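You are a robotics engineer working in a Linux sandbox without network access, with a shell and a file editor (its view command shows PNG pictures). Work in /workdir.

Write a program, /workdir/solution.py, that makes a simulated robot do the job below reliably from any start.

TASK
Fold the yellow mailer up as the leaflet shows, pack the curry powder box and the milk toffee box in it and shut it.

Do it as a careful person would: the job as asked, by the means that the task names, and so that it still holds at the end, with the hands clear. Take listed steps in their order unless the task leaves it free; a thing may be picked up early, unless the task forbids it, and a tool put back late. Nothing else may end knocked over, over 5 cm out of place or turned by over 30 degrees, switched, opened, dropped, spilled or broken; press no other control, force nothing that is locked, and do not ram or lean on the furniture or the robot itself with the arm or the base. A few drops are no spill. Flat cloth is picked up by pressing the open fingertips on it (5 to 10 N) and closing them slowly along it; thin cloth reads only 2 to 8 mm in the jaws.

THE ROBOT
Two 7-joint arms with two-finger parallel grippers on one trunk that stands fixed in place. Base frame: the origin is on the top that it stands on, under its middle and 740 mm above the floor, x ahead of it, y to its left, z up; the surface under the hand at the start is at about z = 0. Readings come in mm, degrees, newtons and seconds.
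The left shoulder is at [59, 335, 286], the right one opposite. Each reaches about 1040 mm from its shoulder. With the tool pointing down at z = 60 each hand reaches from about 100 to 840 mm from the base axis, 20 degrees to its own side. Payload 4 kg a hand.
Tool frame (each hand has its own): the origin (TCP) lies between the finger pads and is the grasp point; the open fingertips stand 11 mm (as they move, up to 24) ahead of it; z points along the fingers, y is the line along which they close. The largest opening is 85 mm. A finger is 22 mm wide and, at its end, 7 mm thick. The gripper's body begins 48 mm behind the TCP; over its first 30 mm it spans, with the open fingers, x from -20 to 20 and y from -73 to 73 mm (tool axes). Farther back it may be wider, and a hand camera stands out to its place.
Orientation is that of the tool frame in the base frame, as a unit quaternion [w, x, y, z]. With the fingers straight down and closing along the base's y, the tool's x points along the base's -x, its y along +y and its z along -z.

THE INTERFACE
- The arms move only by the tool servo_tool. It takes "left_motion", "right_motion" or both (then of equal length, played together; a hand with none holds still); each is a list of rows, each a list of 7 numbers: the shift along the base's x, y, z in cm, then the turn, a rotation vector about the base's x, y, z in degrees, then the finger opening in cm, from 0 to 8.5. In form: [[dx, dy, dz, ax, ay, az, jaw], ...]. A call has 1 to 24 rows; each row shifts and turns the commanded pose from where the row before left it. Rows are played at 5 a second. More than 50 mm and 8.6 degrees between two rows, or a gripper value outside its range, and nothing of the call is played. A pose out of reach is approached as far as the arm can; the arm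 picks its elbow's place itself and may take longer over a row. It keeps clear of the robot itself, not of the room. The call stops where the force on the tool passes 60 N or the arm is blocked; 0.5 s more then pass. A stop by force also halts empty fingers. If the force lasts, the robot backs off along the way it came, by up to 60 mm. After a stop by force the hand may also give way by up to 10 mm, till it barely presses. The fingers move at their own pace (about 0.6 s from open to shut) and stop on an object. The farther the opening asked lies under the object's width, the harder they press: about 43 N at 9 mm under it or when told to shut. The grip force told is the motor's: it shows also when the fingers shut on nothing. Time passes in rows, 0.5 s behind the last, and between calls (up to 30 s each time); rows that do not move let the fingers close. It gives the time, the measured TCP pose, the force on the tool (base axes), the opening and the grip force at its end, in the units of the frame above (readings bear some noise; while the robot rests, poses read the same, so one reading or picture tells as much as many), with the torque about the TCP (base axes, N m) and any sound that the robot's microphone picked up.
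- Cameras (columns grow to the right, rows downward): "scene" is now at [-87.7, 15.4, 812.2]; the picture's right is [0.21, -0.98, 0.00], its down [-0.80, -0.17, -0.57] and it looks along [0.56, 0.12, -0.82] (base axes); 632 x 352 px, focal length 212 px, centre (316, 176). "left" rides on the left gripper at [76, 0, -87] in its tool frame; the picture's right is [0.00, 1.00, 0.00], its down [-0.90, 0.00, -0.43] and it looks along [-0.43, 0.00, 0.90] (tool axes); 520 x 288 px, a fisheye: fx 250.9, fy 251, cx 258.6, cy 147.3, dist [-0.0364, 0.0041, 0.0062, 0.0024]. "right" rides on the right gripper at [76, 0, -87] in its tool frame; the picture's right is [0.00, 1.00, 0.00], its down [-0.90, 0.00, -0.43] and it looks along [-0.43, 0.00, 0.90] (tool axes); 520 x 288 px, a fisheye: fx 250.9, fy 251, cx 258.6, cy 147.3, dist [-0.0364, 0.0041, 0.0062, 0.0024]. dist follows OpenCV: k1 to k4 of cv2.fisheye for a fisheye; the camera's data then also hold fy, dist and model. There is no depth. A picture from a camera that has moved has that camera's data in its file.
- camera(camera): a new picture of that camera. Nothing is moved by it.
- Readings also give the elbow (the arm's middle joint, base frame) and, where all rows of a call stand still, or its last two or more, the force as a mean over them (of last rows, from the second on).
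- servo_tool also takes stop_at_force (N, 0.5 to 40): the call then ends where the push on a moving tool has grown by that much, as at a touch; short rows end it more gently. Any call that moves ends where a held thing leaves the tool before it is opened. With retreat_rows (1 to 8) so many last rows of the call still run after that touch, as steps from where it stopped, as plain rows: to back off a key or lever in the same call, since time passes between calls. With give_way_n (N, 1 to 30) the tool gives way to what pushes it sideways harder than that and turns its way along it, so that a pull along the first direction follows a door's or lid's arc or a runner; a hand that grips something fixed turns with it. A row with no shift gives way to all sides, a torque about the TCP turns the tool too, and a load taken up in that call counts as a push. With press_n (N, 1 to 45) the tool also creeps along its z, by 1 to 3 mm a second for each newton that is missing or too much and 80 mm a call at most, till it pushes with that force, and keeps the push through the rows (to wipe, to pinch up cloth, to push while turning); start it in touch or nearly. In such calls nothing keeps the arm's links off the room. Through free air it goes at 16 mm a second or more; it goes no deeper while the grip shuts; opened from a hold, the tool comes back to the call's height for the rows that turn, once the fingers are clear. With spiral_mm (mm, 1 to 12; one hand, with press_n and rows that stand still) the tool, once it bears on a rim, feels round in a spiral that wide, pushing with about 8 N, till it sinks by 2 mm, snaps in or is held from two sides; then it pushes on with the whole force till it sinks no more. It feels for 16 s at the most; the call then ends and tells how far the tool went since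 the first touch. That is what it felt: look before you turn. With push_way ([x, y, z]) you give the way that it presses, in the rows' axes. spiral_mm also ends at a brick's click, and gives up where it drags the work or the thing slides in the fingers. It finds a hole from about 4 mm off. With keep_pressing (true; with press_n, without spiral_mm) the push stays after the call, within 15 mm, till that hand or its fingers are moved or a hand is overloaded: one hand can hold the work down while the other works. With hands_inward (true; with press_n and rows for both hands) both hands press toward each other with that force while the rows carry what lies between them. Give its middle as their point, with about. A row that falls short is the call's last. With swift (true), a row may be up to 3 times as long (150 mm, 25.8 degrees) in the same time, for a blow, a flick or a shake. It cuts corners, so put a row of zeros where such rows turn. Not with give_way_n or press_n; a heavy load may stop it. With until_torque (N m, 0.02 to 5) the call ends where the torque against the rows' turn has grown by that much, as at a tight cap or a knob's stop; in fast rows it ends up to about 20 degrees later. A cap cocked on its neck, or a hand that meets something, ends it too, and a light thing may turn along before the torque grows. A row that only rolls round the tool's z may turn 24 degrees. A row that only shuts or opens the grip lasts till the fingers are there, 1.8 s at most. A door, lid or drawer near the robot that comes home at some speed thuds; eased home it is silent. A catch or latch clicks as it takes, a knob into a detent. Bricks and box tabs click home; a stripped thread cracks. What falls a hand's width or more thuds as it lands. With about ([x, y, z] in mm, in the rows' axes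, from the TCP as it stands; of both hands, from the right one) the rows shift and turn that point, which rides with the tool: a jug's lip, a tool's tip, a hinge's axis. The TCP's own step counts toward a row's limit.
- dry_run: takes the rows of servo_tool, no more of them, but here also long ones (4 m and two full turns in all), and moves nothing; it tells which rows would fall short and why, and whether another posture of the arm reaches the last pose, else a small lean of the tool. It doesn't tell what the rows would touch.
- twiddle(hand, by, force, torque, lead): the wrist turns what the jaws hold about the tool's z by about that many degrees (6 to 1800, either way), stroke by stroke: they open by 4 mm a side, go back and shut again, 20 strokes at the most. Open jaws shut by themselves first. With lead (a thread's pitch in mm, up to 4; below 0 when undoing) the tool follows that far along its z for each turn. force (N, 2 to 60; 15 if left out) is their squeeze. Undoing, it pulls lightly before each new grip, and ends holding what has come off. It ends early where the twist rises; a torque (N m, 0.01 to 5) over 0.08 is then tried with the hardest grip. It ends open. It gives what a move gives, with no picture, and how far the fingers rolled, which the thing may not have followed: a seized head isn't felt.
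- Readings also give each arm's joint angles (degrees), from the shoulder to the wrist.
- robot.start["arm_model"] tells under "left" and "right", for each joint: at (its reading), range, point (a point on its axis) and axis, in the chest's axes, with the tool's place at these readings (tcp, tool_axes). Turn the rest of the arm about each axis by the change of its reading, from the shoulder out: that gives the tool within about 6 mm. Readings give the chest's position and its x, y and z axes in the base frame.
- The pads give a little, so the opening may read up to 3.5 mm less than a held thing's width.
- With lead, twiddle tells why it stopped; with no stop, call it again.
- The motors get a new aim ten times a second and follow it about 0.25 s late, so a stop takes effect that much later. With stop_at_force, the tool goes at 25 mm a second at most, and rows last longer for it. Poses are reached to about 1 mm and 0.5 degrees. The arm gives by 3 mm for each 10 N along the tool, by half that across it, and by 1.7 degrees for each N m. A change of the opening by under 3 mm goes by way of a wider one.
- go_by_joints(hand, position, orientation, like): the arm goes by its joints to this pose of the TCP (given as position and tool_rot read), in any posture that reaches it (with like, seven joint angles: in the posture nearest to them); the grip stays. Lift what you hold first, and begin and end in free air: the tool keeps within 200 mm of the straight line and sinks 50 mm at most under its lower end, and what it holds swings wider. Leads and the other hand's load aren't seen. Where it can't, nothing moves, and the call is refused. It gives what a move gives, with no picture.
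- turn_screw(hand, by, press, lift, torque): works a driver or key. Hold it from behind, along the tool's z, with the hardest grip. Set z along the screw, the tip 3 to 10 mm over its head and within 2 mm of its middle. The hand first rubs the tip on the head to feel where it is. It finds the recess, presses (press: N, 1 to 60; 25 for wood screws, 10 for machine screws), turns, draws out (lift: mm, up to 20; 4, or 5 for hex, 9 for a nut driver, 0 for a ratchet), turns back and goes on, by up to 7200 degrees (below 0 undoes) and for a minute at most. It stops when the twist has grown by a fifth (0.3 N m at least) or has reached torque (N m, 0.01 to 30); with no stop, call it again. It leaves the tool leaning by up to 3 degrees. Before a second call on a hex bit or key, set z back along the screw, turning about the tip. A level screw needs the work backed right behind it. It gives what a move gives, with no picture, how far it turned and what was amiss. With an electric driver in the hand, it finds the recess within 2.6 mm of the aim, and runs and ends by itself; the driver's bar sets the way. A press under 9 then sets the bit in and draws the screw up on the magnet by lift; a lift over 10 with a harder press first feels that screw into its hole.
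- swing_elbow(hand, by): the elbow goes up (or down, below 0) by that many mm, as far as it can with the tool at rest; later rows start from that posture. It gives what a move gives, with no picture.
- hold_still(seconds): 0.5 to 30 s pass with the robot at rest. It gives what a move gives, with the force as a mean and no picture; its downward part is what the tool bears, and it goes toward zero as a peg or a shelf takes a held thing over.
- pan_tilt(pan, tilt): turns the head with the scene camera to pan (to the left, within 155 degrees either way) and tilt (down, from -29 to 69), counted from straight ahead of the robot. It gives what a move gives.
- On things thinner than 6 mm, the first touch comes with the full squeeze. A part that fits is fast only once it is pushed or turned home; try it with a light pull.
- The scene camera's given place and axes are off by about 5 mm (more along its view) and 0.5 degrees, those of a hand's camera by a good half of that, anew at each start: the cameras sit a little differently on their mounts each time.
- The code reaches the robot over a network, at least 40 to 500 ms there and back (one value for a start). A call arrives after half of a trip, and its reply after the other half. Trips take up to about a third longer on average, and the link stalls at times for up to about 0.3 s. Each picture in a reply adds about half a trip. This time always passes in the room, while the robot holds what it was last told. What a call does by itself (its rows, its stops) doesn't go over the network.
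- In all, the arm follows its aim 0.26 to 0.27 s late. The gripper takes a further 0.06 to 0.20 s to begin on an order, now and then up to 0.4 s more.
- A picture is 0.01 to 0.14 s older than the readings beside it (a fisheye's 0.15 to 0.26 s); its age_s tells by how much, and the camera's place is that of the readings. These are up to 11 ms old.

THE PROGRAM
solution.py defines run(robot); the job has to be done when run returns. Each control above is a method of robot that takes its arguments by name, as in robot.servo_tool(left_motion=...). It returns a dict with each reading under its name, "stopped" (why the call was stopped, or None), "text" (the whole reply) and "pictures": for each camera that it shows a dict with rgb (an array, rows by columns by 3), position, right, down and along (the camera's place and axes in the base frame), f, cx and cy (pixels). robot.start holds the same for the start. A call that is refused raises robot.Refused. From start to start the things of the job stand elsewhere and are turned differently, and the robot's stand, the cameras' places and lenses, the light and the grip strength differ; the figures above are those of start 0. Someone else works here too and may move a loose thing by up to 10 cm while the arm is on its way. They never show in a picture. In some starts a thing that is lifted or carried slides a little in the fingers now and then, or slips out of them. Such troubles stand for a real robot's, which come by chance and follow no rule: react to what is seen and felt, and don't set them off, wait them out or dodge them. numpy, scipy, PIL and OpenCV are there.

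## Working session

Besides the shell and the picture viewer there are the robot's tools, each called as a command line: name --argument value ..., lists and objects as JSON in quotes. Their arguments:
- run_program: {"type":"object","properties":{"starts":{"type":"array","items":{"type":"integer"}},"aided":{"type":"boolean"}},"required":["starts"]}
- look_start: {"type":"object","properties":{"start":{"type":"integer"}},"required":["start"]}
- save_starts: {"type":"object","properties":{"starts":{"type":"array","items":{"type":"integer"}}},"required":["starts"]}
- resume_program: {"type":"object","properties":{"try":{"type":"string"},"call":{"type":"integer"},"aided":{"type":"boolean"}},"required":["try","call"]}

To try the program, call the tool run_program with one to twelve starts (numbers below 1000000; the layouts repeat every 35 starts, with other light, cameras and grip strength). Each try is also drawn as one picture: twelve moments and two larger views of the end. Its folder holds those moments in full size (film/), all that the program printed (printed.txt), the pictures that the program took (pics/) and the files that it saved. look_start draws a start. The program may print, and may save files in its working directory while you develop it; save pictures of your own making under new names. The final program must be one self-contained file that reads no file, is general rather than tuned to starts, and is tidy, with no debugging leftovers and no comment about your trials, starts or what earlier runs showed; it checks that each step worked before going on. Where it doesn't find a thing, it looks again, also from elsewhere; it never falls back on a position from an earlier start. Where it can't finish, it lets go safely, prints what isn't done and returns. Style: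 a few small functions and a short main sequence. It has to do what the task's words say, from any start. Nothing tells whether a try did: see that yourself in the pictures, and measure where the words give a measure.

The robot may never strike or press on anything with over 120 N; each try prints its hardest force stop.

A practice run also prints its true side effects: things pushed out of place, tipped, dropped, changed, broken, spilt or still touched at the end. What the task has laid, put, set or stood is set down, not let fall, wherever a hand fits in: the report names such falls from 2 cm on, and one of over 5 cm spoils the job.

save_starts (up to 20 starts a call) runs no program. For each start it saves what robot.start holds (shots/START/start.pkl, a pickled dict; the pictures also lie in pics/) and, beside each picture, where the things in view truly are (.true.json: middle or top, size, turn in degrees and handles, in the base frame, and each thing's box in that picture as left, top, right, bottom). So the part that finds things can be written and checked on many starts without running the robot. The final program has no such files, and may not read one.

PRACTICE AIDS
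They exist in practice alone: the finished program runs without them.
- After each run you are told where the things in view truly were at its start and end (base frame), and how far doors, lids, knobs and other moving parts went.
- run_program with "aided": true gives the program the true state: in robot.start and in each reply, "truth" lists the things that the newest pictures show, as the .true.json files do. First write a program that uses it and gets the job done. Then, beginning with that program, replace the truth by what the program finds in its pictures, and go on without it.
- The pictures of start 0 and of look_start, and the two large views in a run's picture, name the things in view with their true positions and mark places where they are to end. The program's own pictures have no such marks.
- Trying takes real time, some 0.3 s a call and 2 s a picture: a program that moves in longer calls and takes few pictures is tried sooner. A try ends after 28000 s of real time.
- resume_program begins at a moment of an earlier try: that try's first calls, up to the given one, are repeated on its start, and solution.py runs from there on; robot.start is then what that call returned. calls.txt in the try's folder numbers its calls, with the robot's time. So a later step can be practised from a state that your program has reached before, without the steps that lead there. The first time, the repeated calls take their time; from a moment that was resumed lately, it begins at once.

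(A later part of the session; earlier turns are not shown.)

```bash
cd /workdir; cat src/p6_steps.py
```

```text
# ---------------------------------------------------------------- the folds
# Each step has a layout (its scenes, and the points that the card sweeps through) and a function that does it.


def swept(folds, *changes):
    return np.unique(np.concatenate([card_rim({**folds, **change}) for change in ({}, *changes)]).round(), axis=0)


def with_jaw(pose, jaw):
    """The pose with another opening and the TCP where it is."""
    tcp, R = tcp_of(pose)
    return np.r_[tcp + tip_ahead(jaw) * R[:, 2], pose[3:6], jaw]


def behind_wall(angle, toward):
    """y and z of a fingertip that pushes the front (toward -1) or back wall to this angle."""
    y, z = spun(vec(48, -8), angle) if angle < 150 else spun(vec(52, -5), angle)
    return toward * (51.5 + y), HALF + z


def base_hold(s, folds, x, y=-8, *changes):
    standing = np.concatenate([card_balls({**folds, **change}) for change in ({}, *changes)])
    return stroke(s, [at(x, y, 3)], ANY_WAY, (30, 30), 75, avoid=standing, presses=True)


def hold_down(hand, hold):
    """Pin the card to the table, then see where it has come to lie."""
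    hand.travel(hold[0] + 10 * UP)
    hand.move(hold[1] + 10 * UP, step=20)
    if not hand.touch(26):
        raise Trouble('the card was not felt under the fingers')
    for force in (15, 30):
        hand.pin(force)
    if hand.job.look(hand.other) > 40:
        raise Trouble('the mailer has moved')


def pinch_front(hand, pose):
    """Take the front wall between the fingers; pose is where they are with the wall upright."""
    off = 40 * max(0, np.cos(np.radians(hand.job.folds['front'])))
    astride = with_jaw(pose, min(50, 32 + 2 * off)) - at(0, off, 0)
    hand.travel(astride + 45 * UP)
    hand.move(astride, *[pose] * 3)
    hand.check_grip('the front wall')
    hand.busy, hand.job.folds['front'] = True, 88


def pry(hand, start, outward, force, radius, height):
    """Raise a flat flap on an arc: shut fingers push against its cut edge and lift it by friction."""
    hand.travel(start + 7 * UP)
    if hand.touch(11) or hand.force()[2] > 2:
        hand.shift(np.clip((hand.force()[2] - 4) / 4, -1.2, 2) * Z)
    else:
        hand.move(start)
    floor = hand.pose()[2]
    for _ in range(9):
        missing = force - hand.force() @ (outward - 0.4 * Z)
        if missing < force / 5:
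            break
        hand.shift(-outward * np.clip(missing / 2.4, 0.7, 3.5))
    else:
        raise Trouble('the edge of the card was not felt')
    for i in range(24):
        risen = hand.pose()[2] - floor
        angle = np.arcsin(min(1, (risen + 3) / radius)) * (i > 0)
        out, up = np.cos(angle) * outward + np.sin(angle) * Z, np.cos(angle) * Z - np.sin(angle) * outward
        if risen > height or i > 1 and hand.force() @ out < 1:
            break
        hand.shift(6 * up - out * np.clip((force - hand.force() @ out) / 3, -2, 3) * (i > 0))
    hand.shift(30 * outward + 7 * Z)
    if risen < 0.6 * height:
        raise Trouble('the edge of the card slipped off the fingers')


def front_layout(s, folds):
    edge = stroke(s, [at(25, -131, 1, camera=90), at(25, -90, 45, camera=90)], (0, 180))
    push = [at(25, -130, 6, 0, -20), at(25, -112, 8, 0, -20)]
    push += [at(25, *behind_wall(a, -1), 0, -20 if a < 60 else -10) for a in (35, 55, 80, 105, 125, 138, 148, 156, 164, 175)]
    wall = np.concatenate([card_balls({**folds, 'front': angle}, ['front']) for angle in (110, 130, 150)])
    hold = stroke(s, [at(-10, 22, 3, 0, 10)], ANY_WAY, (30, 30), 20, avoid=wall, presses=True)
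    return [Scene(hold, [edge, stroke(s, push, (0, 180), (30, 10))])], swept(folds, {'front': 90})


def fold_front(job, s, hand, hold, edge, push):
    hold_down(hand.other, hold)
    if job.folds['front'] < 20:
        pry(hand, edge[0], -Y, 16, 61.5, 40)
        job.folds['front'] = 29
    hand.travel(push[0])
    hand.move(*push[1:], *[push[-1]] * 20, step=10)
    hand.shift(vec(0, -30, 55))
    job.folds.update({'front': 86, ('front ear', 1): -35, ('front ear', -1): -35})


def lid_layout(s, folds):
    edge = stroke(s, [at(0, 284, 1, camera=90), at(0, 250, 90, camera=90)], (0, 180))
    scoop = [at(0, y, z, 0, 25, jaw=50) for y, z in ((257, 16), (239, 16), (223, 38), (199, 75), (162, 113))]
    pull = stroke(s, scoop + [at(0, 172, 105, 0, 25), at(0, 55, 172, 0, 5)], (0, 180), (10, 0))
    states = [{'back': 15, 'lid': 36}, {'back': 45, 'lid': 20}, {'back': 82, 'lid': 12}]
    return [Scene(base_hold(s, folds, 55, 8, states[2]), [edge, pull])], swept(folds, *states)


def lift_lid(job, s, hand, hold, edge, pull):
    """Get the lid's far edge between the fingers and pull it up, keeping it taut so that the back wall follows."""
    hold_down(hand.other, hold)
    if job.folds['back'] + job.folds['lid'] < 6:
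        pry(hand, edge[0], Y, 12, 140, 85)
        job.folds['lid'] = 8
    hand.travel(pull[0])
    hand.move(*pull[1:5], *[pull[5]] * 4, step=12)
    hand.check_grip('the lid')
    pose, hinge = pull[5].copy(), vec(51.5, HALF)
    radius, angle = norm(pose[1:3] - hinge), bearing(pose[1:3] - hinge)
    while angle < 88 and radius < 210:
        tension = -hand.force()[1:] @ heading(angle)
        radius += np.clip((10 - tension) / 3, -2, 4 if tension < 3 else 2)
        angle += 3 if tension < 6 else 6
        pose[1:3], pose[4] = hinge + radius * heading(angle), min(25, 98 - angle)
        hand.move(pose, step=8)
    hand.grip(30)
    hand.shift(vec(0, 20, 45))
    job.folds.update(back=34, lid=16)


def back_layout(s, folds):
    states = [{'back': angle} for angle in (60, 85, 115, 135, 150)]
    push = [at(35, y, z, 0, 25) for y, z in ((250, 14), (140, 14), (115, 20))]
    push += [at(35, *behind_wall(a, 1), 0, 25 if a < 100 else 15) for a in (55, 70, 90, 110, 125, 135, 143, 149, 156, 166)]
    hold = base_hold(s, folds, 138, -30, *states)
    return [Scene(hold, [stroke(s, push, (0, 90, 180), (30, 10))])], swept(folds, *states)


def fold_back(job, s, hand, hold, push):
    hold_down(hand.other, hold)
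    hand.travel(push[0])
    hand.move(push[1], step=25)
    hand.move(*push[2:], *[push[-1]] * 20, step=10)
    hand.move(push[6], push[3], push[3] + at(0, 60, 20))
    job.folds.update(back=77, lid=16)


def ear_layout(ear, folds):
    name, s = ear
    if name == 'front ear':
        # The finger starts low and rises, or the wall would lean in and set the ear's corner on the floor.
        path = [at(122, -108, 15, 0, -25), at(122, -62, 12, 0, -25), at(117, -41, 19, 0, -25), at(105, -26, 27, 0, -20),
                at(91, -23, 33, 0, -12), at(75, -27, 37), at(60, -37, 37)]
        push = stroke(s, np.array(path) + at(0, 0, 0, camera=270), give=(10, 0), avoid=card_balls(folds, LID))
    else:
        behind = np.interp(folds['back'], (60, 85), (102, 84)) - min(0, folds[ear] + 10) * 0.7
        path = [at(x, behind, 25, 31, -6, 55) for x in (155, 130)]
        path += [at(124, 68, 25, 30, -16, 50), at(112, 42, 25, 20, -21, 25), at(92, 28, 25, 5, -22),
                 at(70, 32, 25, 0, -23), at(57, 48, 25, 0, -24)]
        push = stroke(s, np.array(path) + at(0, 0, 0, camera=270), give=(10, 5), avoid=card_balls(folds, LID) + (0, 0, 0, 3))
    return [Scene(base_hold(s, folds, -35), [push])], swept(folds, {'back': 55}, {'back': 90})


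def fold_ear(job, ear, hand, hold, push):
    hold_down(hand.other, hold)
    hand.travel(push[0])
    hand.push(push, 22, 'the ear')
    hand.shift(vec(0, 20 if ear[0] == 'front ear' else -15, 0))
    hand.shift(vec(10 * ear[1], 0, 55))
    job.folds[ear] = 80


def on_flap(outer, inner):
    """The pose of a pinch on the inner wall of side +1, with the walls' directions at these angles to the table."""
    x, z = (88.3, HALF) + 61.1 * heading(outer) + 6.6 * heading(0.38 * outer + 0.62 * inner) \
        + (28 - 0.6 * min(15, outer)) * heading(inner)
    return at(x, -5, z, 90 - inner, 0, 270)


def side_layout(s, folds):
    edge = stroke(s, [at(233, -25, 1), at(207, -25, 48)], (0, 180))
    scoop = [at(x, -5, z, 25, 0, 270, 50) for x, z in ((212, 16), (186, 16), (167, 34))]
    lift = [on_flap(a, np.interp(a, (3, 45, 87), (65, 80, 100))) for a in (3, 15, 30, 45, 60, 72, 80, 87)]
    states = [{('outer', s): angle, ('inner', s): 25} for angle in (10, 45, 90)]
    return [Scene(base_hold(s, folds, -35), [edge, stroke(s, scoop + lift)])], swept(folds, *states)


def raise_side(job, s, hand, hold, edge, lift):
    hold_down(hand.other, hold)
    if job.folds['inner', s] < 9:
        pry(hand, edge[0], s * X, 8, 63, 46)
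        job.folds['inner', s] = 13
    hand.travel(lift[0])
    hand.move(*lift[1:3], step=10)
    hand.grip(0, 4)
    hand.check_grip('the side flap')
    hand.move(*lift[3:], lift[-3], step=10)
    hand.grip(30)
    hand.shift(40 * Z)
    job.folds.update({('outer', s): 42, ('inner', s): 18})


def straddling(x, z, jaw, lean):
    """The pose astride side +1 that has the tip of the inner finger at x and z."""
    dx, dz = (jaw / 2 + 3.5) * heading(-lean)
    return at(x + dx, -3, z + dz, lean, -6, 270, jaw)


def locked(folds, s):
    return folds['outer', s] > 80 and folds['top', s] + folds['inner', s] > 165


def roll_layout(s, folds):
    outer = min(45, folds['outer', s])
    x, _, z = on_panel({**folds, ('outer', 1): outer, ('top', 1): 0, ('inner', 1): 18}, ('inner', 1), 215, 0)
    under = [(x + 20, z - 24), (88.3, HALF) + 97 * heading(outer + 10), (135, 87)]
    over = [straddling(x, z, 55, min(25, z - 25)) for x, z in (*under, (108, 98), (72, 107), (58, 98), (51, 83))]
    if folds['top', s] + folds['inner', s] > 60:  # the inner wall has curled over, so the outer finger stands the wall up
        over = [straddling(x, z, 85, 25) for x, z in ((68, 135), (68, 82), (40, 82), (14, 82))]
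    over += [straddling(*p) for p in ((50, 72, 50, 25), (52, 62, 42, 20), (53, 52, 38, 14), (56, 44, 35, 7), (62, 35, 29, 0))]
    lock = [at(80, 10, 33, 0, -20, 270, 32), *(at(x, 26, 28, 0, -37, 270, jaw) for x, jaw in ((80, 32), (83, 22), (85, 14)))]
    strokes = [stroke(s, over), stroke(s, lock)]
    points = swept(folds, {('outer', s): 90})
    if locked(folds, -s):
        return [Scene(base_hold(s, folds, -35), strokes)], points
    return [Scene(ear_grip(s, folds, 'back'), strokes), Scene(ear_grip(s, folds, 'front'), [])], points


def ear_grip(s, folds, wall):
    """The stroke that takes the far ear of the front or back wall by its end, and turns the wall upright with it."""
    toward = 1 if wall == 'back' else -1
    poses = []
    for angle in np.linspace(folds[wall], 90, 4):
        y, z = spun(vec(2, 40), angle)
        poses.append(at(-85, toward * (51.5 + y), HALF + z, 0, -3, 270))
    astride = with_jaw(poses[0], 36) + at(-6, 0, 0)
    return stroke(s, [astride + 65 * UP, astride, *poses])


def stand_wall(hand, grip):
    hand.travel(grip[0])
    hand.move(grip[1], with_jaw(grip[2], 15) + (grip[1] - grip[2]) * at(0.3, 0, 0), *[grip[2]] * 4, step=15)
    hand.check_grip('the ear')
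    hand.move(*grip[3:], step=4)


def brace(job, hand, back_grip, front_grip):
    """Get both walls upright, or their ears would stand too high, and hold the box down by the back wall's far ear."""
    if job.folds['front'] < 83:
        stand_wall(hand, front_grip)
        job.folds['front'] = 86
        job.let_go()
    stand_wall(hand, back_grip)
    hand.pin(18)
    job.folds['back'] = 88
    job.look(hand.other)
    if min(job.folds['front'], job.folds['back']) < 78:
        raise Trouble('the walls did not come upright')


def roll_side(job, s, hand, hold, over, lock, front_grip=None):
    """Roll the inner wall over the ears, then squeeze the double wall and press on it till the tab drops in."""
    outer = job.folds['outer', s]
    if front_grip is None:
        hold_down(hand.other, hold)
    else:
        brace(job, hand.other, hold, front_grip)
    if job.folds['outer', s] < outer - 10:
        raise Trouble('the side wall has sunk back')
    hand.travel(over[0])
    hand.move(*over[1:3], step=15)
    job.folds.update({('outer', s): 51, ('top', s): 30, ('inner', s): 75})
    if hand.move(*over[3:], step=8, stop_at_force=25):
        raise Trouble('the inner wall jammed')
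    hand.move(*lock)
    hand.grip(4)
    hand.grip(12)
    hand.touch(20, 8)
    for turn_number, jaw in enumerate((12, 3, 11, 3, 11, 7, 13, 3, 8, 14, 3, 11)):
        hand.press(25 + turn_number, jaw, 6)
        if 'click' in job.reading['text']:
            break
    hand.shift(5 * Z)
    hand.grip(24)
    hand.shift(vec(0, -40, 70))
    job.folds.update({('outer', s): 90, ('top', s): 82, ('inner', s): 97, ('front ear', s): 90, ('back ear', s): 90})


def on_panel(folds, name, x, y, z=0):
    """Where a point of the flat blank is with these folds."""
    R, shift = panel_frames(folds)[name]
    return R @ vec(x, y, z) + shift


def lid_rise(folds):
    """The angle from the shut lid up to this one."""
    return 180 - folds['back'] - folds['lid']


def front_hold(s, folds):
    holds = [stroke(s, [with_jaw(pinch, 32) + 45 * UP, with_jaw(pinch, 32), pinch], (0, 180), (15, 0))
             for pinch in (at(-45, -51.5, 40, -10), at(-25, -51.5, 38, -12))]
    return Stroke(np.concatenate([hold.ways for hold in holds]), np.concatenate([hold.cost for hold in holds]),
                  card_balls(folds, LID))


def hold_box(job, hand, hold):
    """Have the other hand hold the box by its front wall, and see that the lid is still where the plan has it."""
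    rise = lid_rise(job.folds)
    pinch_front(hand.other, hold[-1])
    if job.look(hand) > 40 or abs(lid_rise(job.folds) - rise) > 7:
        raise Trouble('the mailer has moved')


def wing_layout(s, folds):
    path = [at(*on_panel({**folds, ('wing', 1): angle}, ('wing', 1), 110, 140, -12), *20 * heading(90 - angle),
               np.clip(90 - angle, -75, 30)) for angle in (-20, 10, 35, 60, 85, 110, 135, 155, 174)]
    give = (10, 5)
    if folds['tuck'] > 20:  # the hand has to lean out from under the tuck flap
        path, give = [pose - at(0, 0, 0, 0, 25 * (pose[4] < 0)) for pose in path], (10, 15)
    push = stroke(s, path, (-30, 0, 30), give, avoid=card_balls(folds, LID[:2]))
    return [Scene(front_hold(s, folds), [push])], swept(folds)


def bend_wing(job, s, hand, hold, push):
    hold_box(job, hand, hold)
    hand.travel(push[0])
    hand.push(push, 14, 'the wing')
    hand.grip(0, 15)
    hand.move(*push[-2:2:-1], step=10)
    hand.shift(vec(15 * s, 0, 80))
    job.folds['wing', s] = 92


def tuck_scene(s, folds, states):
    """A pinch on the tuck flap that takes the lid and the flap through these pairs of angles."""
    def pinch(lid, tuck, grip):
        state = {**folds, 'lid': lid, 'tuck': tuck}
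        R = panel_frames(state)['tuck'][0] @ turn(90 * X) @ grip
        return pose_of(on_panel(state, 'tuck', 0, 237) - tip_ahead(0) * R[:, 2], R, 0)

    grips = [(aside, camera) for aside in (-30, -15, 0, 15, 30) for camera in (0, 180)]
    ways = np.array([[pinch(*state, turn(aside * Y) @ turn(camera * Z)) for state in states] for aside, camera in grips])
    ways[..., 5] = np.unwrap(ways[..., 5], period=360)
    bend = Stroke(ways, [aside ** 2 / 10 for aside, _ in grips])
    return [Scene(front_hold(s, folds), [bend])], swept(folds, {'lid': min(lid for lid, _ in states)})


def swing_lid(job, s, hand, hold, bend):
    hold_box(job, hand, hold)
    hand.travel(with_jaw(backed(bend[0], 45), 40))
    hand.move(with_jaw(bend[0], 40), *[bend[0]] * 4)
    hand.check_grip('the tuck flap')
    hand.move(*bend[1:], step=10)
    hand.grip(30)
    hand.move(backed(hand.target(), 50))
    job.folds['lid'] = min(job.folds['lid'], 84 - job.folds['back'])


def lean_layout(s, folds):
    """A lid that hangs over the box is bent back: it is in the hands' way, and its wings would catch on the sides."""
    lids = [*np.linspace(folds['lid'], 57 - folds['back'], 4), 80 - folds['back']]
    return tuck_scene(s, folds, [(lid, folds['tuck']) for lid in lids])


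def tuck_layout(s, folds):
    rest, swung = folds['lid'], 60 - folds['back']
    return tuck_scene(s, folds, [*np.linspace((rest, folds['tuck']), (swung, 95), 7), (swung + 15, 75), (rest - 5, 55)])


def bend_tuck(job, s, hand, hold, bend):
    swing_lid(job, s, hand, hold, bend)
    job.folds['tuck'] = 45


def over_ridge(back, rise, tuck, on_lid, on_tuck, loose=0):
    """The pose with one fingertip on the lid and one on the tuck flap, so far from their crease."""
    state = dict.fromkeys(CREASES, 0.0) | {'back': back, 'lid': 180 - rise - back, 'tuck': tuck}
    rear, front = on_panel(state, 'lid', 0, 212 - on_lid, -HALF - loose), on_panel(state, 'tuck', 0, 212 + on_tuck, -HALF)
    return at(*(rear + front) / 2, 0, -bearing((rear - front)[1:]), 0, norm(rear - front))


# While the lid comes down: its rise, the tuck flap's fold, and how far from their crease the fingers are on each.
SHUTTING = vec((7, 95, 58, 8), (14, 103, 58, 20), (20, 111, 57, 30), (26, 119, 55, 36), (32, 124, 52, 38),
               (39, 124, 46, 38), (50, 118, 36, 39), (65, 100, 24, 40), (78, 80, 14, 42))
GIVES_WAY = at(0, 3, 0)  # the box does so under the fingers


def shut_layout(s, folds):
    rise = lid_rise(folds)
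    tuck, on_lid, on_tuck = (np.interp(rise, SHUTTING[:, 0], column) for column in SHUTTING.T[1:])
    path = [over_ridge(folds['back'], rise, min(tuck, folds['tuck'] + 10), min(on_lid, 30), on_tuck, 8),
            over_ridge(folds['back'], rise, tuck, on_lid, on_tuck)]
    path += [over_ridge(90, *key) + GIVES_WAY for key in SHUTTING[::-1] if key[0] < rise - 3]
    close = stroke(s, [backed(path[0], 45)] + path, (0, 180), (10, 0))
    stop = stroke(s, [at(0, 66, 14, 0, 30)], ANY_WAY, (40, 20), avoid=card_balls(folds))
    nudge = [at(x, y, z, 0, -15) for x in (35, -35) for y, z in ((-16, 90), (-16, 30), (0, 22))]
    nudge = stroke(s, nudge, ANY_WAY, (10, 5), avoid=card_balls(folds))
    return [Scene(stop, [close, press_stroke(s, 65)] + [nudge] * bool(rise > 72))], swept(folds)


def nudge_goods(hand, poses):
    """Drag each good to the back of the box under a fingertip, so that the tuck flap finds room."""
    hand.travel(poses[0])
    for above, low, _ in poses.reshape(-1, 3, 7):
        hand.move(above, low, step=20)
        hand.touch(16)
        hand.press(4, rows=2)
        hand.move(hand.target() + at(0, 16, 0), step=3, press_n=4, push_way=DOWN)
        hand.shift(10 * Z)
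        hand.move(above, step=20)


def shut_lid(job, s, hand, stop, close, press, nudge=None):
    """With one hand behind the box, bring the lid down with one finger while the other keeps the tuck flap folded."""
    hand.other.travel(stop[0] + at(0, 20, 10))
    hand.other.move(stop[0] - at(0, 3, 0), step=5)
    hand.other.busy = True
    if nudge is not None:
        nudge_goods(hand, nudge)
    job.look(hand)
    hand.travel(close[0])
    hand.push(close[:-3], 15, 'the lid', step=8)
    job.folds.update(back=90, lid=90, tuck=88)
    hand.move(*close[-3:], step=8, stop_at_force=15)  # the flap is inside by now, and the pressing does the rest
    hand.touch(10, 10)
    hand.grip(hand.jaw, 24)
    hand.shift(30 * Z)
    press_lid(job, s, hand, press)


def press_stroke(s, height):
    return stroke(s, [at(0, -25, z) for z in (height + 20, 55)], ANY_WAY, (20, 20))


def press_layout(s, folds):
    return [Scene(None, [press_stroke(s, on_panel(folds, 'lid', 0, 190)[2])])], swept(folds)


def press_lid(job, s, hand, press):
    hand.travel(press[0])
    hand.touch(press[0, 2] - press[1, 2], 12)
    hand.grip(0, 24)
    hand.shift(30 * Z)
    job.folds.update(back=90, lid=90)
```

```bash
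cd /workdir; cat src/p7_job.py src/p8_main.py src/extra.py b.sh ov.sh sm.sh lg.sh
```

```text
# ---------------------------------------------------------------- the goods

CONTENTS = np.array([(x, y, 8, 20) for x in range(-60, 61, 24) for y in (-26, 0, 26)])  # as balls


def round_good(place):
    """Points that cover a good lying at place."""
    return placed(place, [(x, y, 0) for x in (-44, 0, 44) for y in (-26, 26)])


def pick_stroke(good, place, card, upright):
    """The ways to take a good lying at place, in the base frame; askew or leaning ones cost more."""
    options = [(turned, askew, lean, aside) for turned in (0, 180)
               for askew in ((0,) if upright else range(-24, 25, 8))
               for lean in ((0,) if upright else range(-50, 51, 10)) for aside in ((0,) if upright else (-6, 0, 6))]
    poses = [at(0, 0, 2 + 5 * upright + abs(lean) / 6 + abs(aside) / 2, *spun(vec(lean, aside), askew), turned + askew, good.width)
             for turned, askew, lean, aside in options]
    ways = [[with_jaw(pose, 85), with_jaw(pose, 85) + 70 * UP] for pose in poses]
    cost = [askew ** 2 / 3 + lean ** 2 / 15 + aside ** 2 * 3 for _, askew, lean, aside in options]
    return Stroke(placed(place, ways), cost, card)


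def best_pick(job, good, place, upright=False, hands=HANDS):
    """The cost, the hand and the pose, in the base frame, of the best way to take a good lying at place."""
    ways = pick_stroke(good, place, placed(job.place, card_balls(job.folds)), upright)
    options = [(ways.best(job.room, hand, ORIGIN, PARKED[OTHER[hand]]), hand) for hand in hands]
    (cost, _, way, _), hand = min(options, key=lambda option: option[0][0])
    return cost, job.hands[hand], with_jaw(way[0], good.width)


def holds_good(hand, good):
    return abs(hand.read('opening') - good.width) < 6


def pick_up(job, good, upright=False):
    """Take a good and lift it just off the table. Gives the hand and its pose, in the base frame, at the grasp."""
    for _ in range(5):
        cost, hand, pose = best_pick(job, good, job.goods[good], upright)
        if cost > TOO_TIGHT:
            raise Trouble(f'the {good.name} is out of reach')
        hand.travel(placed(inverse(job.place), with_jaw(pose, 85) + 70 * UP))
        if job.find_good(good, hand) > 15:
            continue
        pose = best_pick(job, good, job.goods[good], upright, [hand.name])[2]
        local = placed(inverse(job.place), pose)
        hand.travel(with_jaw(local, 85) + 30 * UP)
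        hand.move(with_jaw(local, 85), step=10, stop_at_force=10)
        if hand.pose()[2] < with_jaw(local, 85)[2] + 3:
            hand.grip(good.width - 12, 5)
            hand.shift(12 * Z)
            if holds_good(hand, good):
                hand.loaded = True
                return hand, pose
            hand.touch(12)
            hand.grip(85)
        hand.shift(50 * Z)
    raise Trouble(f'the {good.name} could not be picked up')


def release(hand, good, depth):
    """Open the fingers a little and draw them up."""
    hand.grip(good.width + 7, 4)
    hand.loaded = False
    hand.shift(depth * Z)


def check_held(job, hand, good):
    if not holds_good(hand, good):
        hand.loaded = False
        job.goods[good] = hand.measured()[[0, 1, 5]]
        hand.shift(40 * Z)
        job.find_good(good, hand)
        raise Trouble(f'the {good.name} slipped out of the fingers')


def free_spots(job, hand, good, pose, zone):
    """A few poses, in the base frame, in which the hand can set a good down clear of the zone, the card and other goods."""
    room, spots = job.room, GROUND[::3, ::3].reshape(-1, 3)
    spots = spots[np.minimum(lookup(room.inside, spots), lookup(room.from_footprints, spots)) > 65]
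    others = [round_good(place) for other, place in job.goods.items() if other != good]
    taken = np.concatenate([zone, placed(job.place, card_rim(job.folds)), *others])
    apart = cKDTree(taken[:, :2]).query(spots[:, :2])[0]
    turned = placed(np.arange(-180, 180, 30)[:, None] * Z, with_jaw(pose, 85) * (0, 0, 1, 1, 1, 1, 1))
    there = turned[:, None] + np.pad(spots, ((0, 0), (0, 4)))
    upright = [there * (1, 1, 1, 0, 0, 1, 1) + at(0, 0, 0, camera=camera) for camera in (0, 180)]
    cost = norm(spots[:, :2] - pose[:2]) / 3 + np.maximum(0, 150 - spots[:, 0]) / 2 + np.maximum(0, norm(spots) - 680)
    cost += np.maximum(0, 170 - apart) + shortage(apart - 85)
    cost = cost + np.abs(wrap(turned[:, 5:6] - pose[5])) / 6 + shortage(clearance(room, hand.name, there)[1] - 15)
    cost += shortage(np.max([clearance(room, name, poses)[1] for name in HANDS for poses in upright], 0) - 15)
    for _ in range(4):
        few = np.argsort(cost.ravel())[:200]
        ways = Stroke(there.reshape(-1, 1, 7)[few] + [70 * UP, 0 * UP], cost.ravel()[few], placed(job.place, card_balls(job.folds)))
        best = ways.best(room, hand.name, ORIGIN, PARKED[hand.other.name])[2][1]
        yield with_jaw(best, good.width)
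        cost += 500 * (norm(spots[:, :2] - best[:2]) < 120)


def put_aside(job, good, zone):
    """Move a good to a spot clear of the zone, where a hand can take it straight from above."""
    hand, pose = pick_up(job, good)
    for there in free_spots(job, hand, good, pose, zone):
        if hand.try_to_go(np.r_[there[:6], hand.jaw] + 25 * UP):
            break
        hand.shift(max(0, 75 - hand.pose()[2]) * Z)
    else:
        raise Trouble(f'there is no free place for the {good.name}')
    check_held(job, hand, good)
    hand.touch(31, 4)
    job.goods[good] = there[[0, 1, 5]]
    release(hand, good, 45)


def pack_layout(good, folds):
    """The goods lie side by side, clear of where the wings come down; the hand leans to keep off the side wall."""
    lower = stroke(good.side, [at(35, 1, z, -15, 0, 270, good.width) for z in (92, 16)])
    return [Scene(None, [lower])], swept(folds)


def lower_into_box(hand, floor):
    """Lower a held good to the floor; where one end meets a wall, try again to either side."""
    for aside in (-3.5, 7, -10.5, 14, -17.5, 21, -10.5):
        hand.touch(hand.pose()[2] - floor + 6, 3)
        if hand.pose()[2] < floor + 12:
            return True
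        hand.shift(8 * Z)
        hand.shift(aside * Y)
    return False


def pack_good(job, good, hand, place):
    """Set a good down across the box and against its back, so that the tuck flap finds room."""
    hand = pick_up(job, good, upright=True)[0]
    hand.travel(np.r_[place[0, :6], hand.jaw])
    check_held(job, hand, good)
    if not lower_into_box(hand, place[1, 2]):
        raise Trouble(f'the {good.name} did not go into the box')
    hand.move(hand.target() + at(0, 0, 1.5), hand.target() + at(0, 6, 1.5), step=3)
    job.goods[good] = hand.measured()[[0, 1, 5]]
    release(hand, good, 85)
    job.view(hand)
    job.find_good(good, hand)
    if (np.abs(placed(inverse(job.place), job.goods[good])[:2]) > (65, 20)).any():
        raise Trouble(f'the {good.name} is not in the box')
    del job.goods[good]
    job.packed = True


# ---------------------------------------------------------------- the job

Step = namedtuple('Step', 'name layout act parts')
EARS = [(name, s) for name in ('front ear', 'back ear') for s in SIDES]


def next_step(folds, goods):
    """The first step of the leaflet that is still to do, with the parts that need it."""
    def wall_down(wall):
        return folds[wall] < 55 and max(folds[f'{wall} ear', s] for s in SIDES) < 45

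    loose, rise = [s for s in SIDES if not locked(folds, s)], lid_rise(folds)
    wings = [s for s in SIDES if folds['wing', s] < 86 and rise > 65]
    overhangs = 65 < rise < (91.5 if len(wings) == 2 else 87 if wings else 0)
    steps = (
        Step('folding the front wall', front_layout, fold_front, SIDES if wall_down('front') else ()),
        Step('lifting the lid', lid_layout, lift_lid, SIDES if folds['back'] < 22 else ()),
        Step('folding the back wall', back_layout, fold_back, SIDES if wall_down('back') else ()),
        Step('folding an ear', ear_layout, fold_ear, [ear for ear in EARS if folds[ear] < 70 and folds['outer', ear[1]] < 15]),
        Step('locking a side', roll_layout, roll_side, [s for s in loose if folds['outer', s] >= 15]),
        Step('raising a side', side_layout, raise_side, loose),
        Step('leaning the lid back', lean_layout, swing_lid, SIDES if overhangs else ()),
        Step('packing', pack_layout, pack_good, list(goods)[:1]),
        Step('bending a wing', wing_layout, bend_wing, wings),
        Step('bending the tuck flap', tuck_layout, bend_tuck, SIDES if folds['tuck'] < 35 and rise > 65 else ()),
        Step('shutting the lid', shut_layout, shut_lid, [1] if rise > 25 else ()),
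        Step('pressing the lid home', press_layout, press_lid, [1] if rise > 6 else ()))
    return next((step for step in steps if step.parts), None)


class Job:
    """The robot, and what is known of the room, the mailer and the goods."""

    def __init__(self, robot):
        self.robot, self.reading = robot, robot.start
        self.place, self.folds, self.goods = ORIGIN, dict.fromkeys(CREASES, 0.0), {}
        self.packed = False  # something lies in the box
        everywhere = np.ones(GROUND.shape[:2], bool)
        self.room = Room(everywhere, TALL * everywhere)
        self.hands, self.eyes = {name: Hand(self, name) for name in HANDS}, Eyes()

    def picture(self, camera):
        taken = with_colours(self.robot.camera(camera=camera)['pictures'][camera], camera)
        balls = [hand.balls() for hand in self.hands.values()]
        if self.packed:
            balls.append(placed(self.place, CONTENTS))
        return with_robot(mounted(taken, self.eyes.mounts), np.concatenate(balls))

    def look_round(self):
        pictures = []
        for pan in (-55, 55, 0):
            self.robot.pan_tilt(pan=pan, tilt=58)
            pictures.append(self.picture('scene'))
        return pictures + [self.picture(hand) for hand in HANDS]

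    def nearest_hand(self):
        return min(self.hands.values(), key=lambda hand: norm(SHOULDER[hand.name][:2] - self.place[:2]))

    def survey(self):
        """Map the room and find the mailer and the goods."""
        pictures = [self.picture('scene')]
        self.park()
        pictures += self.look_round()
        self.place = search(pictures, np.zeros(3 + len(CREASES)), 2000)[:3]
        self.room = map_room(pictures, placed(self.place, card_points(self.folds)))
        self.look(self.nearest_hand())
        pictures = [mounted(picture, self.eyes.mounts) for picture in pictures]
        self.goods = {good: self.hunt(good, pictures) for good in GOODS}
        self.room = map_room(pictures, np.concatenate([placed(self.place, card_points(self.folds)), *map(round_good, self.goods.values())]))

    def hunt(self, good, pictures):
        """Find a good anywhere on the table; if the pictures don't show it, look again with the arms elsewhere."""
        bearings = []
        for hand in (None, *self.hands.values(), *self.hands.values()):
            if hand:
                self.view(hand, bearings, 270)
                bearings.append(hand.pose()[5])
                pictures = self.look_round()
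            scores, places = map(np.array, zip(*(locate_good(good, picture, vec(400, 0), 800) for picture in pictures)))
            scores *= lookup(self.room.inside, places) > -20
            votes = (norm(places[:, None, :2] - places[:, :2]) < 50) @ scores ** 2 + scores / 100
            if votes.max() > 0.25:
                return places[votes.argmax()]
        raise Trouble(f'the {good.name} was not found')

    def find_good(self, good, hand):
        """Look for a good with a hand's camera, else all round. Gives how far it is from where it was thought to be."""
        expected = self.goods[good]
        score, self.goods[good] = locate_good(good, self.picture(hand.name), expected, 250)
        if score > 0.5:
            return norm(self.goods[good][:2] - expected[:2])
        self.park()
        self.goods[good] = self.hunt(good, self.look_round())
        return np.inf

    def view(self, hand, unlike=(), height=195):
        """Bring a hand's camera over the mailer, if possible at another bearing than these."""
        if not hand.other.busy:  # the mailer may have shifted, so stay above all of it
            height = max(height, card_rim(self.folds)[:, 2].max() + 22)
        ways = stroke(1, [at(0, 0, 0, 0, -15, jaw=85)], ANY_WAY, (40, 30))
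        x, _, z = tool_axes(ways.ways[:, 0])
        poses = ways.ways[:, 0] + np.pad(vec(0, 10, 20) + (height - 20) * z / z[:, 2:], ((0, 0), (0, 4)))
        cost = ways.cost + view_cost(self.folds, poses[:, :3] + 76 * x - 98 * z)
        cost += sum(4 * np.maximum(0, 110 - np.abs(wrap(poses[:, 5] - other))) for other in unlike)
        if not hand.other.busy:
            hand.other.park()
        views = Stroke(poses[:, None], cost, card_balls(self.folds))
        for _ in range(4):
            pose = views.best(self.room, hand.name, self.place, hand.other.balls())[2][0]
            if hand.try_to_go(placed(self.place, pose)):
                return
            views.cost += 1000 * (np.abs(wrap(poses[:, 5] - pose[5])) < 1) + 1000 * (norm(poses[:, 3:5] - pose[3:5]) < 15)
        raise Trouble(f'the {hand.name} hand found no way to a view')

    def look(self, hand):
        """See where the mailer lies and how it is folded. Doubts and surprises call for more views."""
        expected, pictures, bearings = np.r_[self.place, list(self.folds.values())], [], []
        least = 1 if hand.other.busy else 3 if hand.name not in self.eyes.tried else 2 if self.folds['front'] > 10 else 1
        for count in range(1, 6):
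            self.view(hand, bearings)
            bearings.append(hand.pose()[5])
            pictures += [self.picture(camera) for camera in (hand.name, 'scene')[:1 if pictures else 2]]
            if count < least:
                continue
            fit = self.eyes.find(pictures, expected, thorough=not hand.other.busy)
            surprise = np.abs(fit.state - expected)[3:].max() > 20
            if fit.share() > GOOD_SHARE - 0.04 * (count - 1) - 0.1 * hand.other.busy and not (surprise and count == 1):
                break
            if fit.share() > 0.4:
                self.place = fit.state[:3]
            else:
                pictures = []
        else:
            raise Trouble('the mailer was not recognised')
        self.eyes.learn(fit)
        self.eyes.tried |= {hand.name} if count >= 3 else set()
        self.place, self.folds = fit.state[:3], dict(zip(CREASES, fit.state[3:]))
        return norm(fit.state[:2] - expected[:2]) + 2 * abs(fit.state[2] - expected[2])

    def park(self):
        for hand in self.hands.values():
            hand.park()

    def drag(self, hand, hold, start, goal):
        """Drag the flat blank under two fingertips."""
        start, goal = placed(inverse(self.place), placed([start, goal], hold))
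        lead = (goal - start) * FLAT_SLIP / 2
        hand.travel(start - lead + 14 * UP)
        hand.touch(30)
        hand.press(12, rows=2)
        hand.move(goal + lead + (hand.pose()[2] - goal[2]) * UP, step=10, press_n=12, push_way=DOWN)

    def slide(self, path):
        """Move the mailer along the first part of path, as far as one hold allows."""
        flat, turning = self.folds['front'] <= 50, abs(path[1, 2] - path[0, 2]) > 4
        holds = mover(self.folds, turning)
        if flat:
            path = path[:max(2, (np.abs(path[:5, 2] - path[0, 2]).cumsum() < 9).sum())]
        lead = (path - path[0]) * FLAT_SLIP / 2 * flat
        cost = np.max([[[holds.own_cost(self.room, hand, place)[0] for place in places] for hand in HANDS]
                       for places in (path[0] - lead, path + lead)], 0)
        cost = np.maximum.accumulate(cost, 1)[:, 1:] - 100 * np.arange(len(path) - 1)[:, None]
        index, last, way = np.unravel_index(cost.argmin(), cost.shape)
        hand, hold, path = self.hands[HANDS[index]], holds.ways[way, 0], path[:last + 2]
        if flat:
            self.drag(hand, hold, path[0], path[-1])
        else:
            pinch_front(hand, hold)
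            hand.move(*placed(inverse(self.place), placed(path[1:], hold)), step=5 if self.packed else 20)
            hand.grip(50)
        self.place, hand.busy = path[-1], False
        hand.shift(50 * Z)
        self.look(hand)

    def clear_goods(self, zone):
        for good, place in list(self.goods.items()):
            if norm(zone[:, :2] - place[:2]).min() < 80:
                put_aside(self, good, zone)

    def workers(self, step):
        """The hands that may do a step. A good to be packed is first brought to where one can take it from above."""
        if step.act is not pack_good:
            return HANDS
        good = step.parts[0]
        if best_pick(self, good, self.goods[good], upright=True)[0] > 200:
            put_aside(self, good, placed(self.place, card_rim(self.folds)))
        return [best_pick(self, good, self.goods[good], upright=True)[1].name]

    def settle(self, step, failed_at):
        """Bring the mailer to where a part of the step can be worked on. Gives that part, the hand and its poses."""
        layouts = {part: step.layout(part, self.folds) for part in step.parts}
        _, goal, part, worker = find_station(self.room, self.place, self.folds, layouts, self.workers(step), failed_at)
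        points = layouts[part][1]

        def judge(place):
            cost, ways = arrange(self.room, step.layout(part, self.folds)[0], worker, place)
            return cost + shortage(card_slack(self.room, place[None], points)[0]), ways

        best, ways = judge(goal)
        needed = placed(goal, np.r_[points, np.concatenate(ways)[:, :3]])
        for _ in range(25):
            off = norm(goal[:2] - self.place[:2]) + 2 * abs(wrap(goal[2] - self.place[2]))
            cost, ways = judge(self.place)
            if off < 15 or off < 45 and cost < best + MOVE_COST:
                self.clear_goods(needed)
                return part, self.hands[worker], ways
            path, rim = find_path(self.room, self.place, goal, self.folds), card_rim(self.folds)
            self.clear_goods(np.concatenate([needed, *(placed(place, rim[rim[:, 2] < 30]) for place in path)]))
            self.slide(path)
        raise Trouble('the mailer would not move to where there is room')

    def let_go(self):
        """Take the hands off the card; a good that is still held is set down beside the box."""
        for hand in self.hands.values():
            if hand.loaded:
                self.put_back(hand)
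            hand.let_go()

    def put_back(self, hand):
        good = min(self.goods, key=lambda good: abs(good.width - hand.read('opening')))
        pose = best_pick(self, good, self.goods[good], hands=[hand.name])[2]
        hand.shift(max(0, 90 - hand.pose()[2]) * Z)
        hand.go(np.r_[pose[:6], hand.jaw] + 30 * UP)
        hand.touch(36, 4)
        release(hand, good, 45)

    def attempt(self, step, failed_at):
        """Do a step on one of its parts, and look at the outcome."""
        hand = self.nearest_hand()
        try:
            part, hand, ways = self.settle(step, failed_at)
            if hand.name not in self.eyes.tried:
                self.look(hand)
            step.act(self, part, hand, *ways)
        except (Trouble, self.robot.Refused) as trouble:
            print(f'{step.name}: {trouble}')
        for viewer in (hand, hand.other, hand):
            try:
                self.let_go()
                return self.look(viewer)
            except (Trouble, self.robot.Refused) as trouble:
                print(f'after {step.name}: {trouble}')
        raise Trouble('the mailer is lost from view')

    def work(self):
        """Go through the steps; one that is not seen to have worked is done again, if need be at another place."""
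        failed_at = {}
        while step := next_step(self.folds, self.goods):
            failures = failed_at.setdefault((step.name, *step.parts), [])
            if len(failures) == 5:
                raise Trouble(f'{step.name} did not work')
            self.attempt(step, failures)
            failures.append(self.place)


def run(robot):
    job = Job(robot)
    try:
        job.survey()
        job.work()
    except (Trouble, robot.Refused) as trouble:
        print('Not finished:', trouble)
    try:
        job.let_go()
        job.park()
    except (Trouble, robot.Refused) as trouble:
        print('The hands are not parked:', trouble)
FAILS=5
OLD=False
_attempt, _ear_layout = Job.attempt, ear_layout
def attempt(job, step, failed_at):
    global OLD; OLD = len(failed_at) >= 2
    _attempt(job, step, failed_at)
Job.attempt = attempt
def ear_layout(ear, folds):
    out = _ear_layout(ear, folds)
    if OLD and ear[0] == 'front ear': out[0][0].strokes[0].ways[..., 2] = (22, 20, 18, 20, 28, 36, 36)
    return out
# usage: b.sh TRUTH [resume state file]
cd /workdir; R=None; [ -n "$2" ] && R="'/workdir/$2'"
cat src/p[0-9]*.py > solution.py; echo "TRUTH, RESUME = $1, $R" >> solution.py; cat src/dev.py >> solution.py; [ -f src/extra.py ] && cat src/extra.py >> solution.py
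python -m pyflakes solution.py 2>/dev/null | head; (cd v; python -c "import sys; sys.path.insert(0,'..'); import solution")
# overview of a batch: ov.sh NNN
for r in runs/$1_start*; do echo "== ${r:9} $(grep -c ' AT ' $r/log.txt) steps, clicks $(grep -c click $r/log.txt), rows $(grep -c ' rows ' $r/log.txt)"; grep -E "^[a-zA-Z]|>>|refused" $r/log.txt | grep -v "click\|SURVEY\|^END" | cut -c1-${2:-130} | uniq -w60; grep LOOK $r/log.txt | tail -1 | sed 's/fe.=90\|be.=90\|o.=[89].//g; s/  */ /g' | cut -c1-170; done
# summary of a log
grep -E "^===|AT |^[a-zA-Z]|>>|dry:" runs/$1/log.txt | cut -c1-${2:-150}
# lg.sh run from to [width]
awk -v a=$2 -v b=$3 '{n=$1+0; if(n>0) c=n; if(c>=a && c<=b) print}' runs/$1/log.txt | grep -v " pry " | cut -c1-${4:-120}
```

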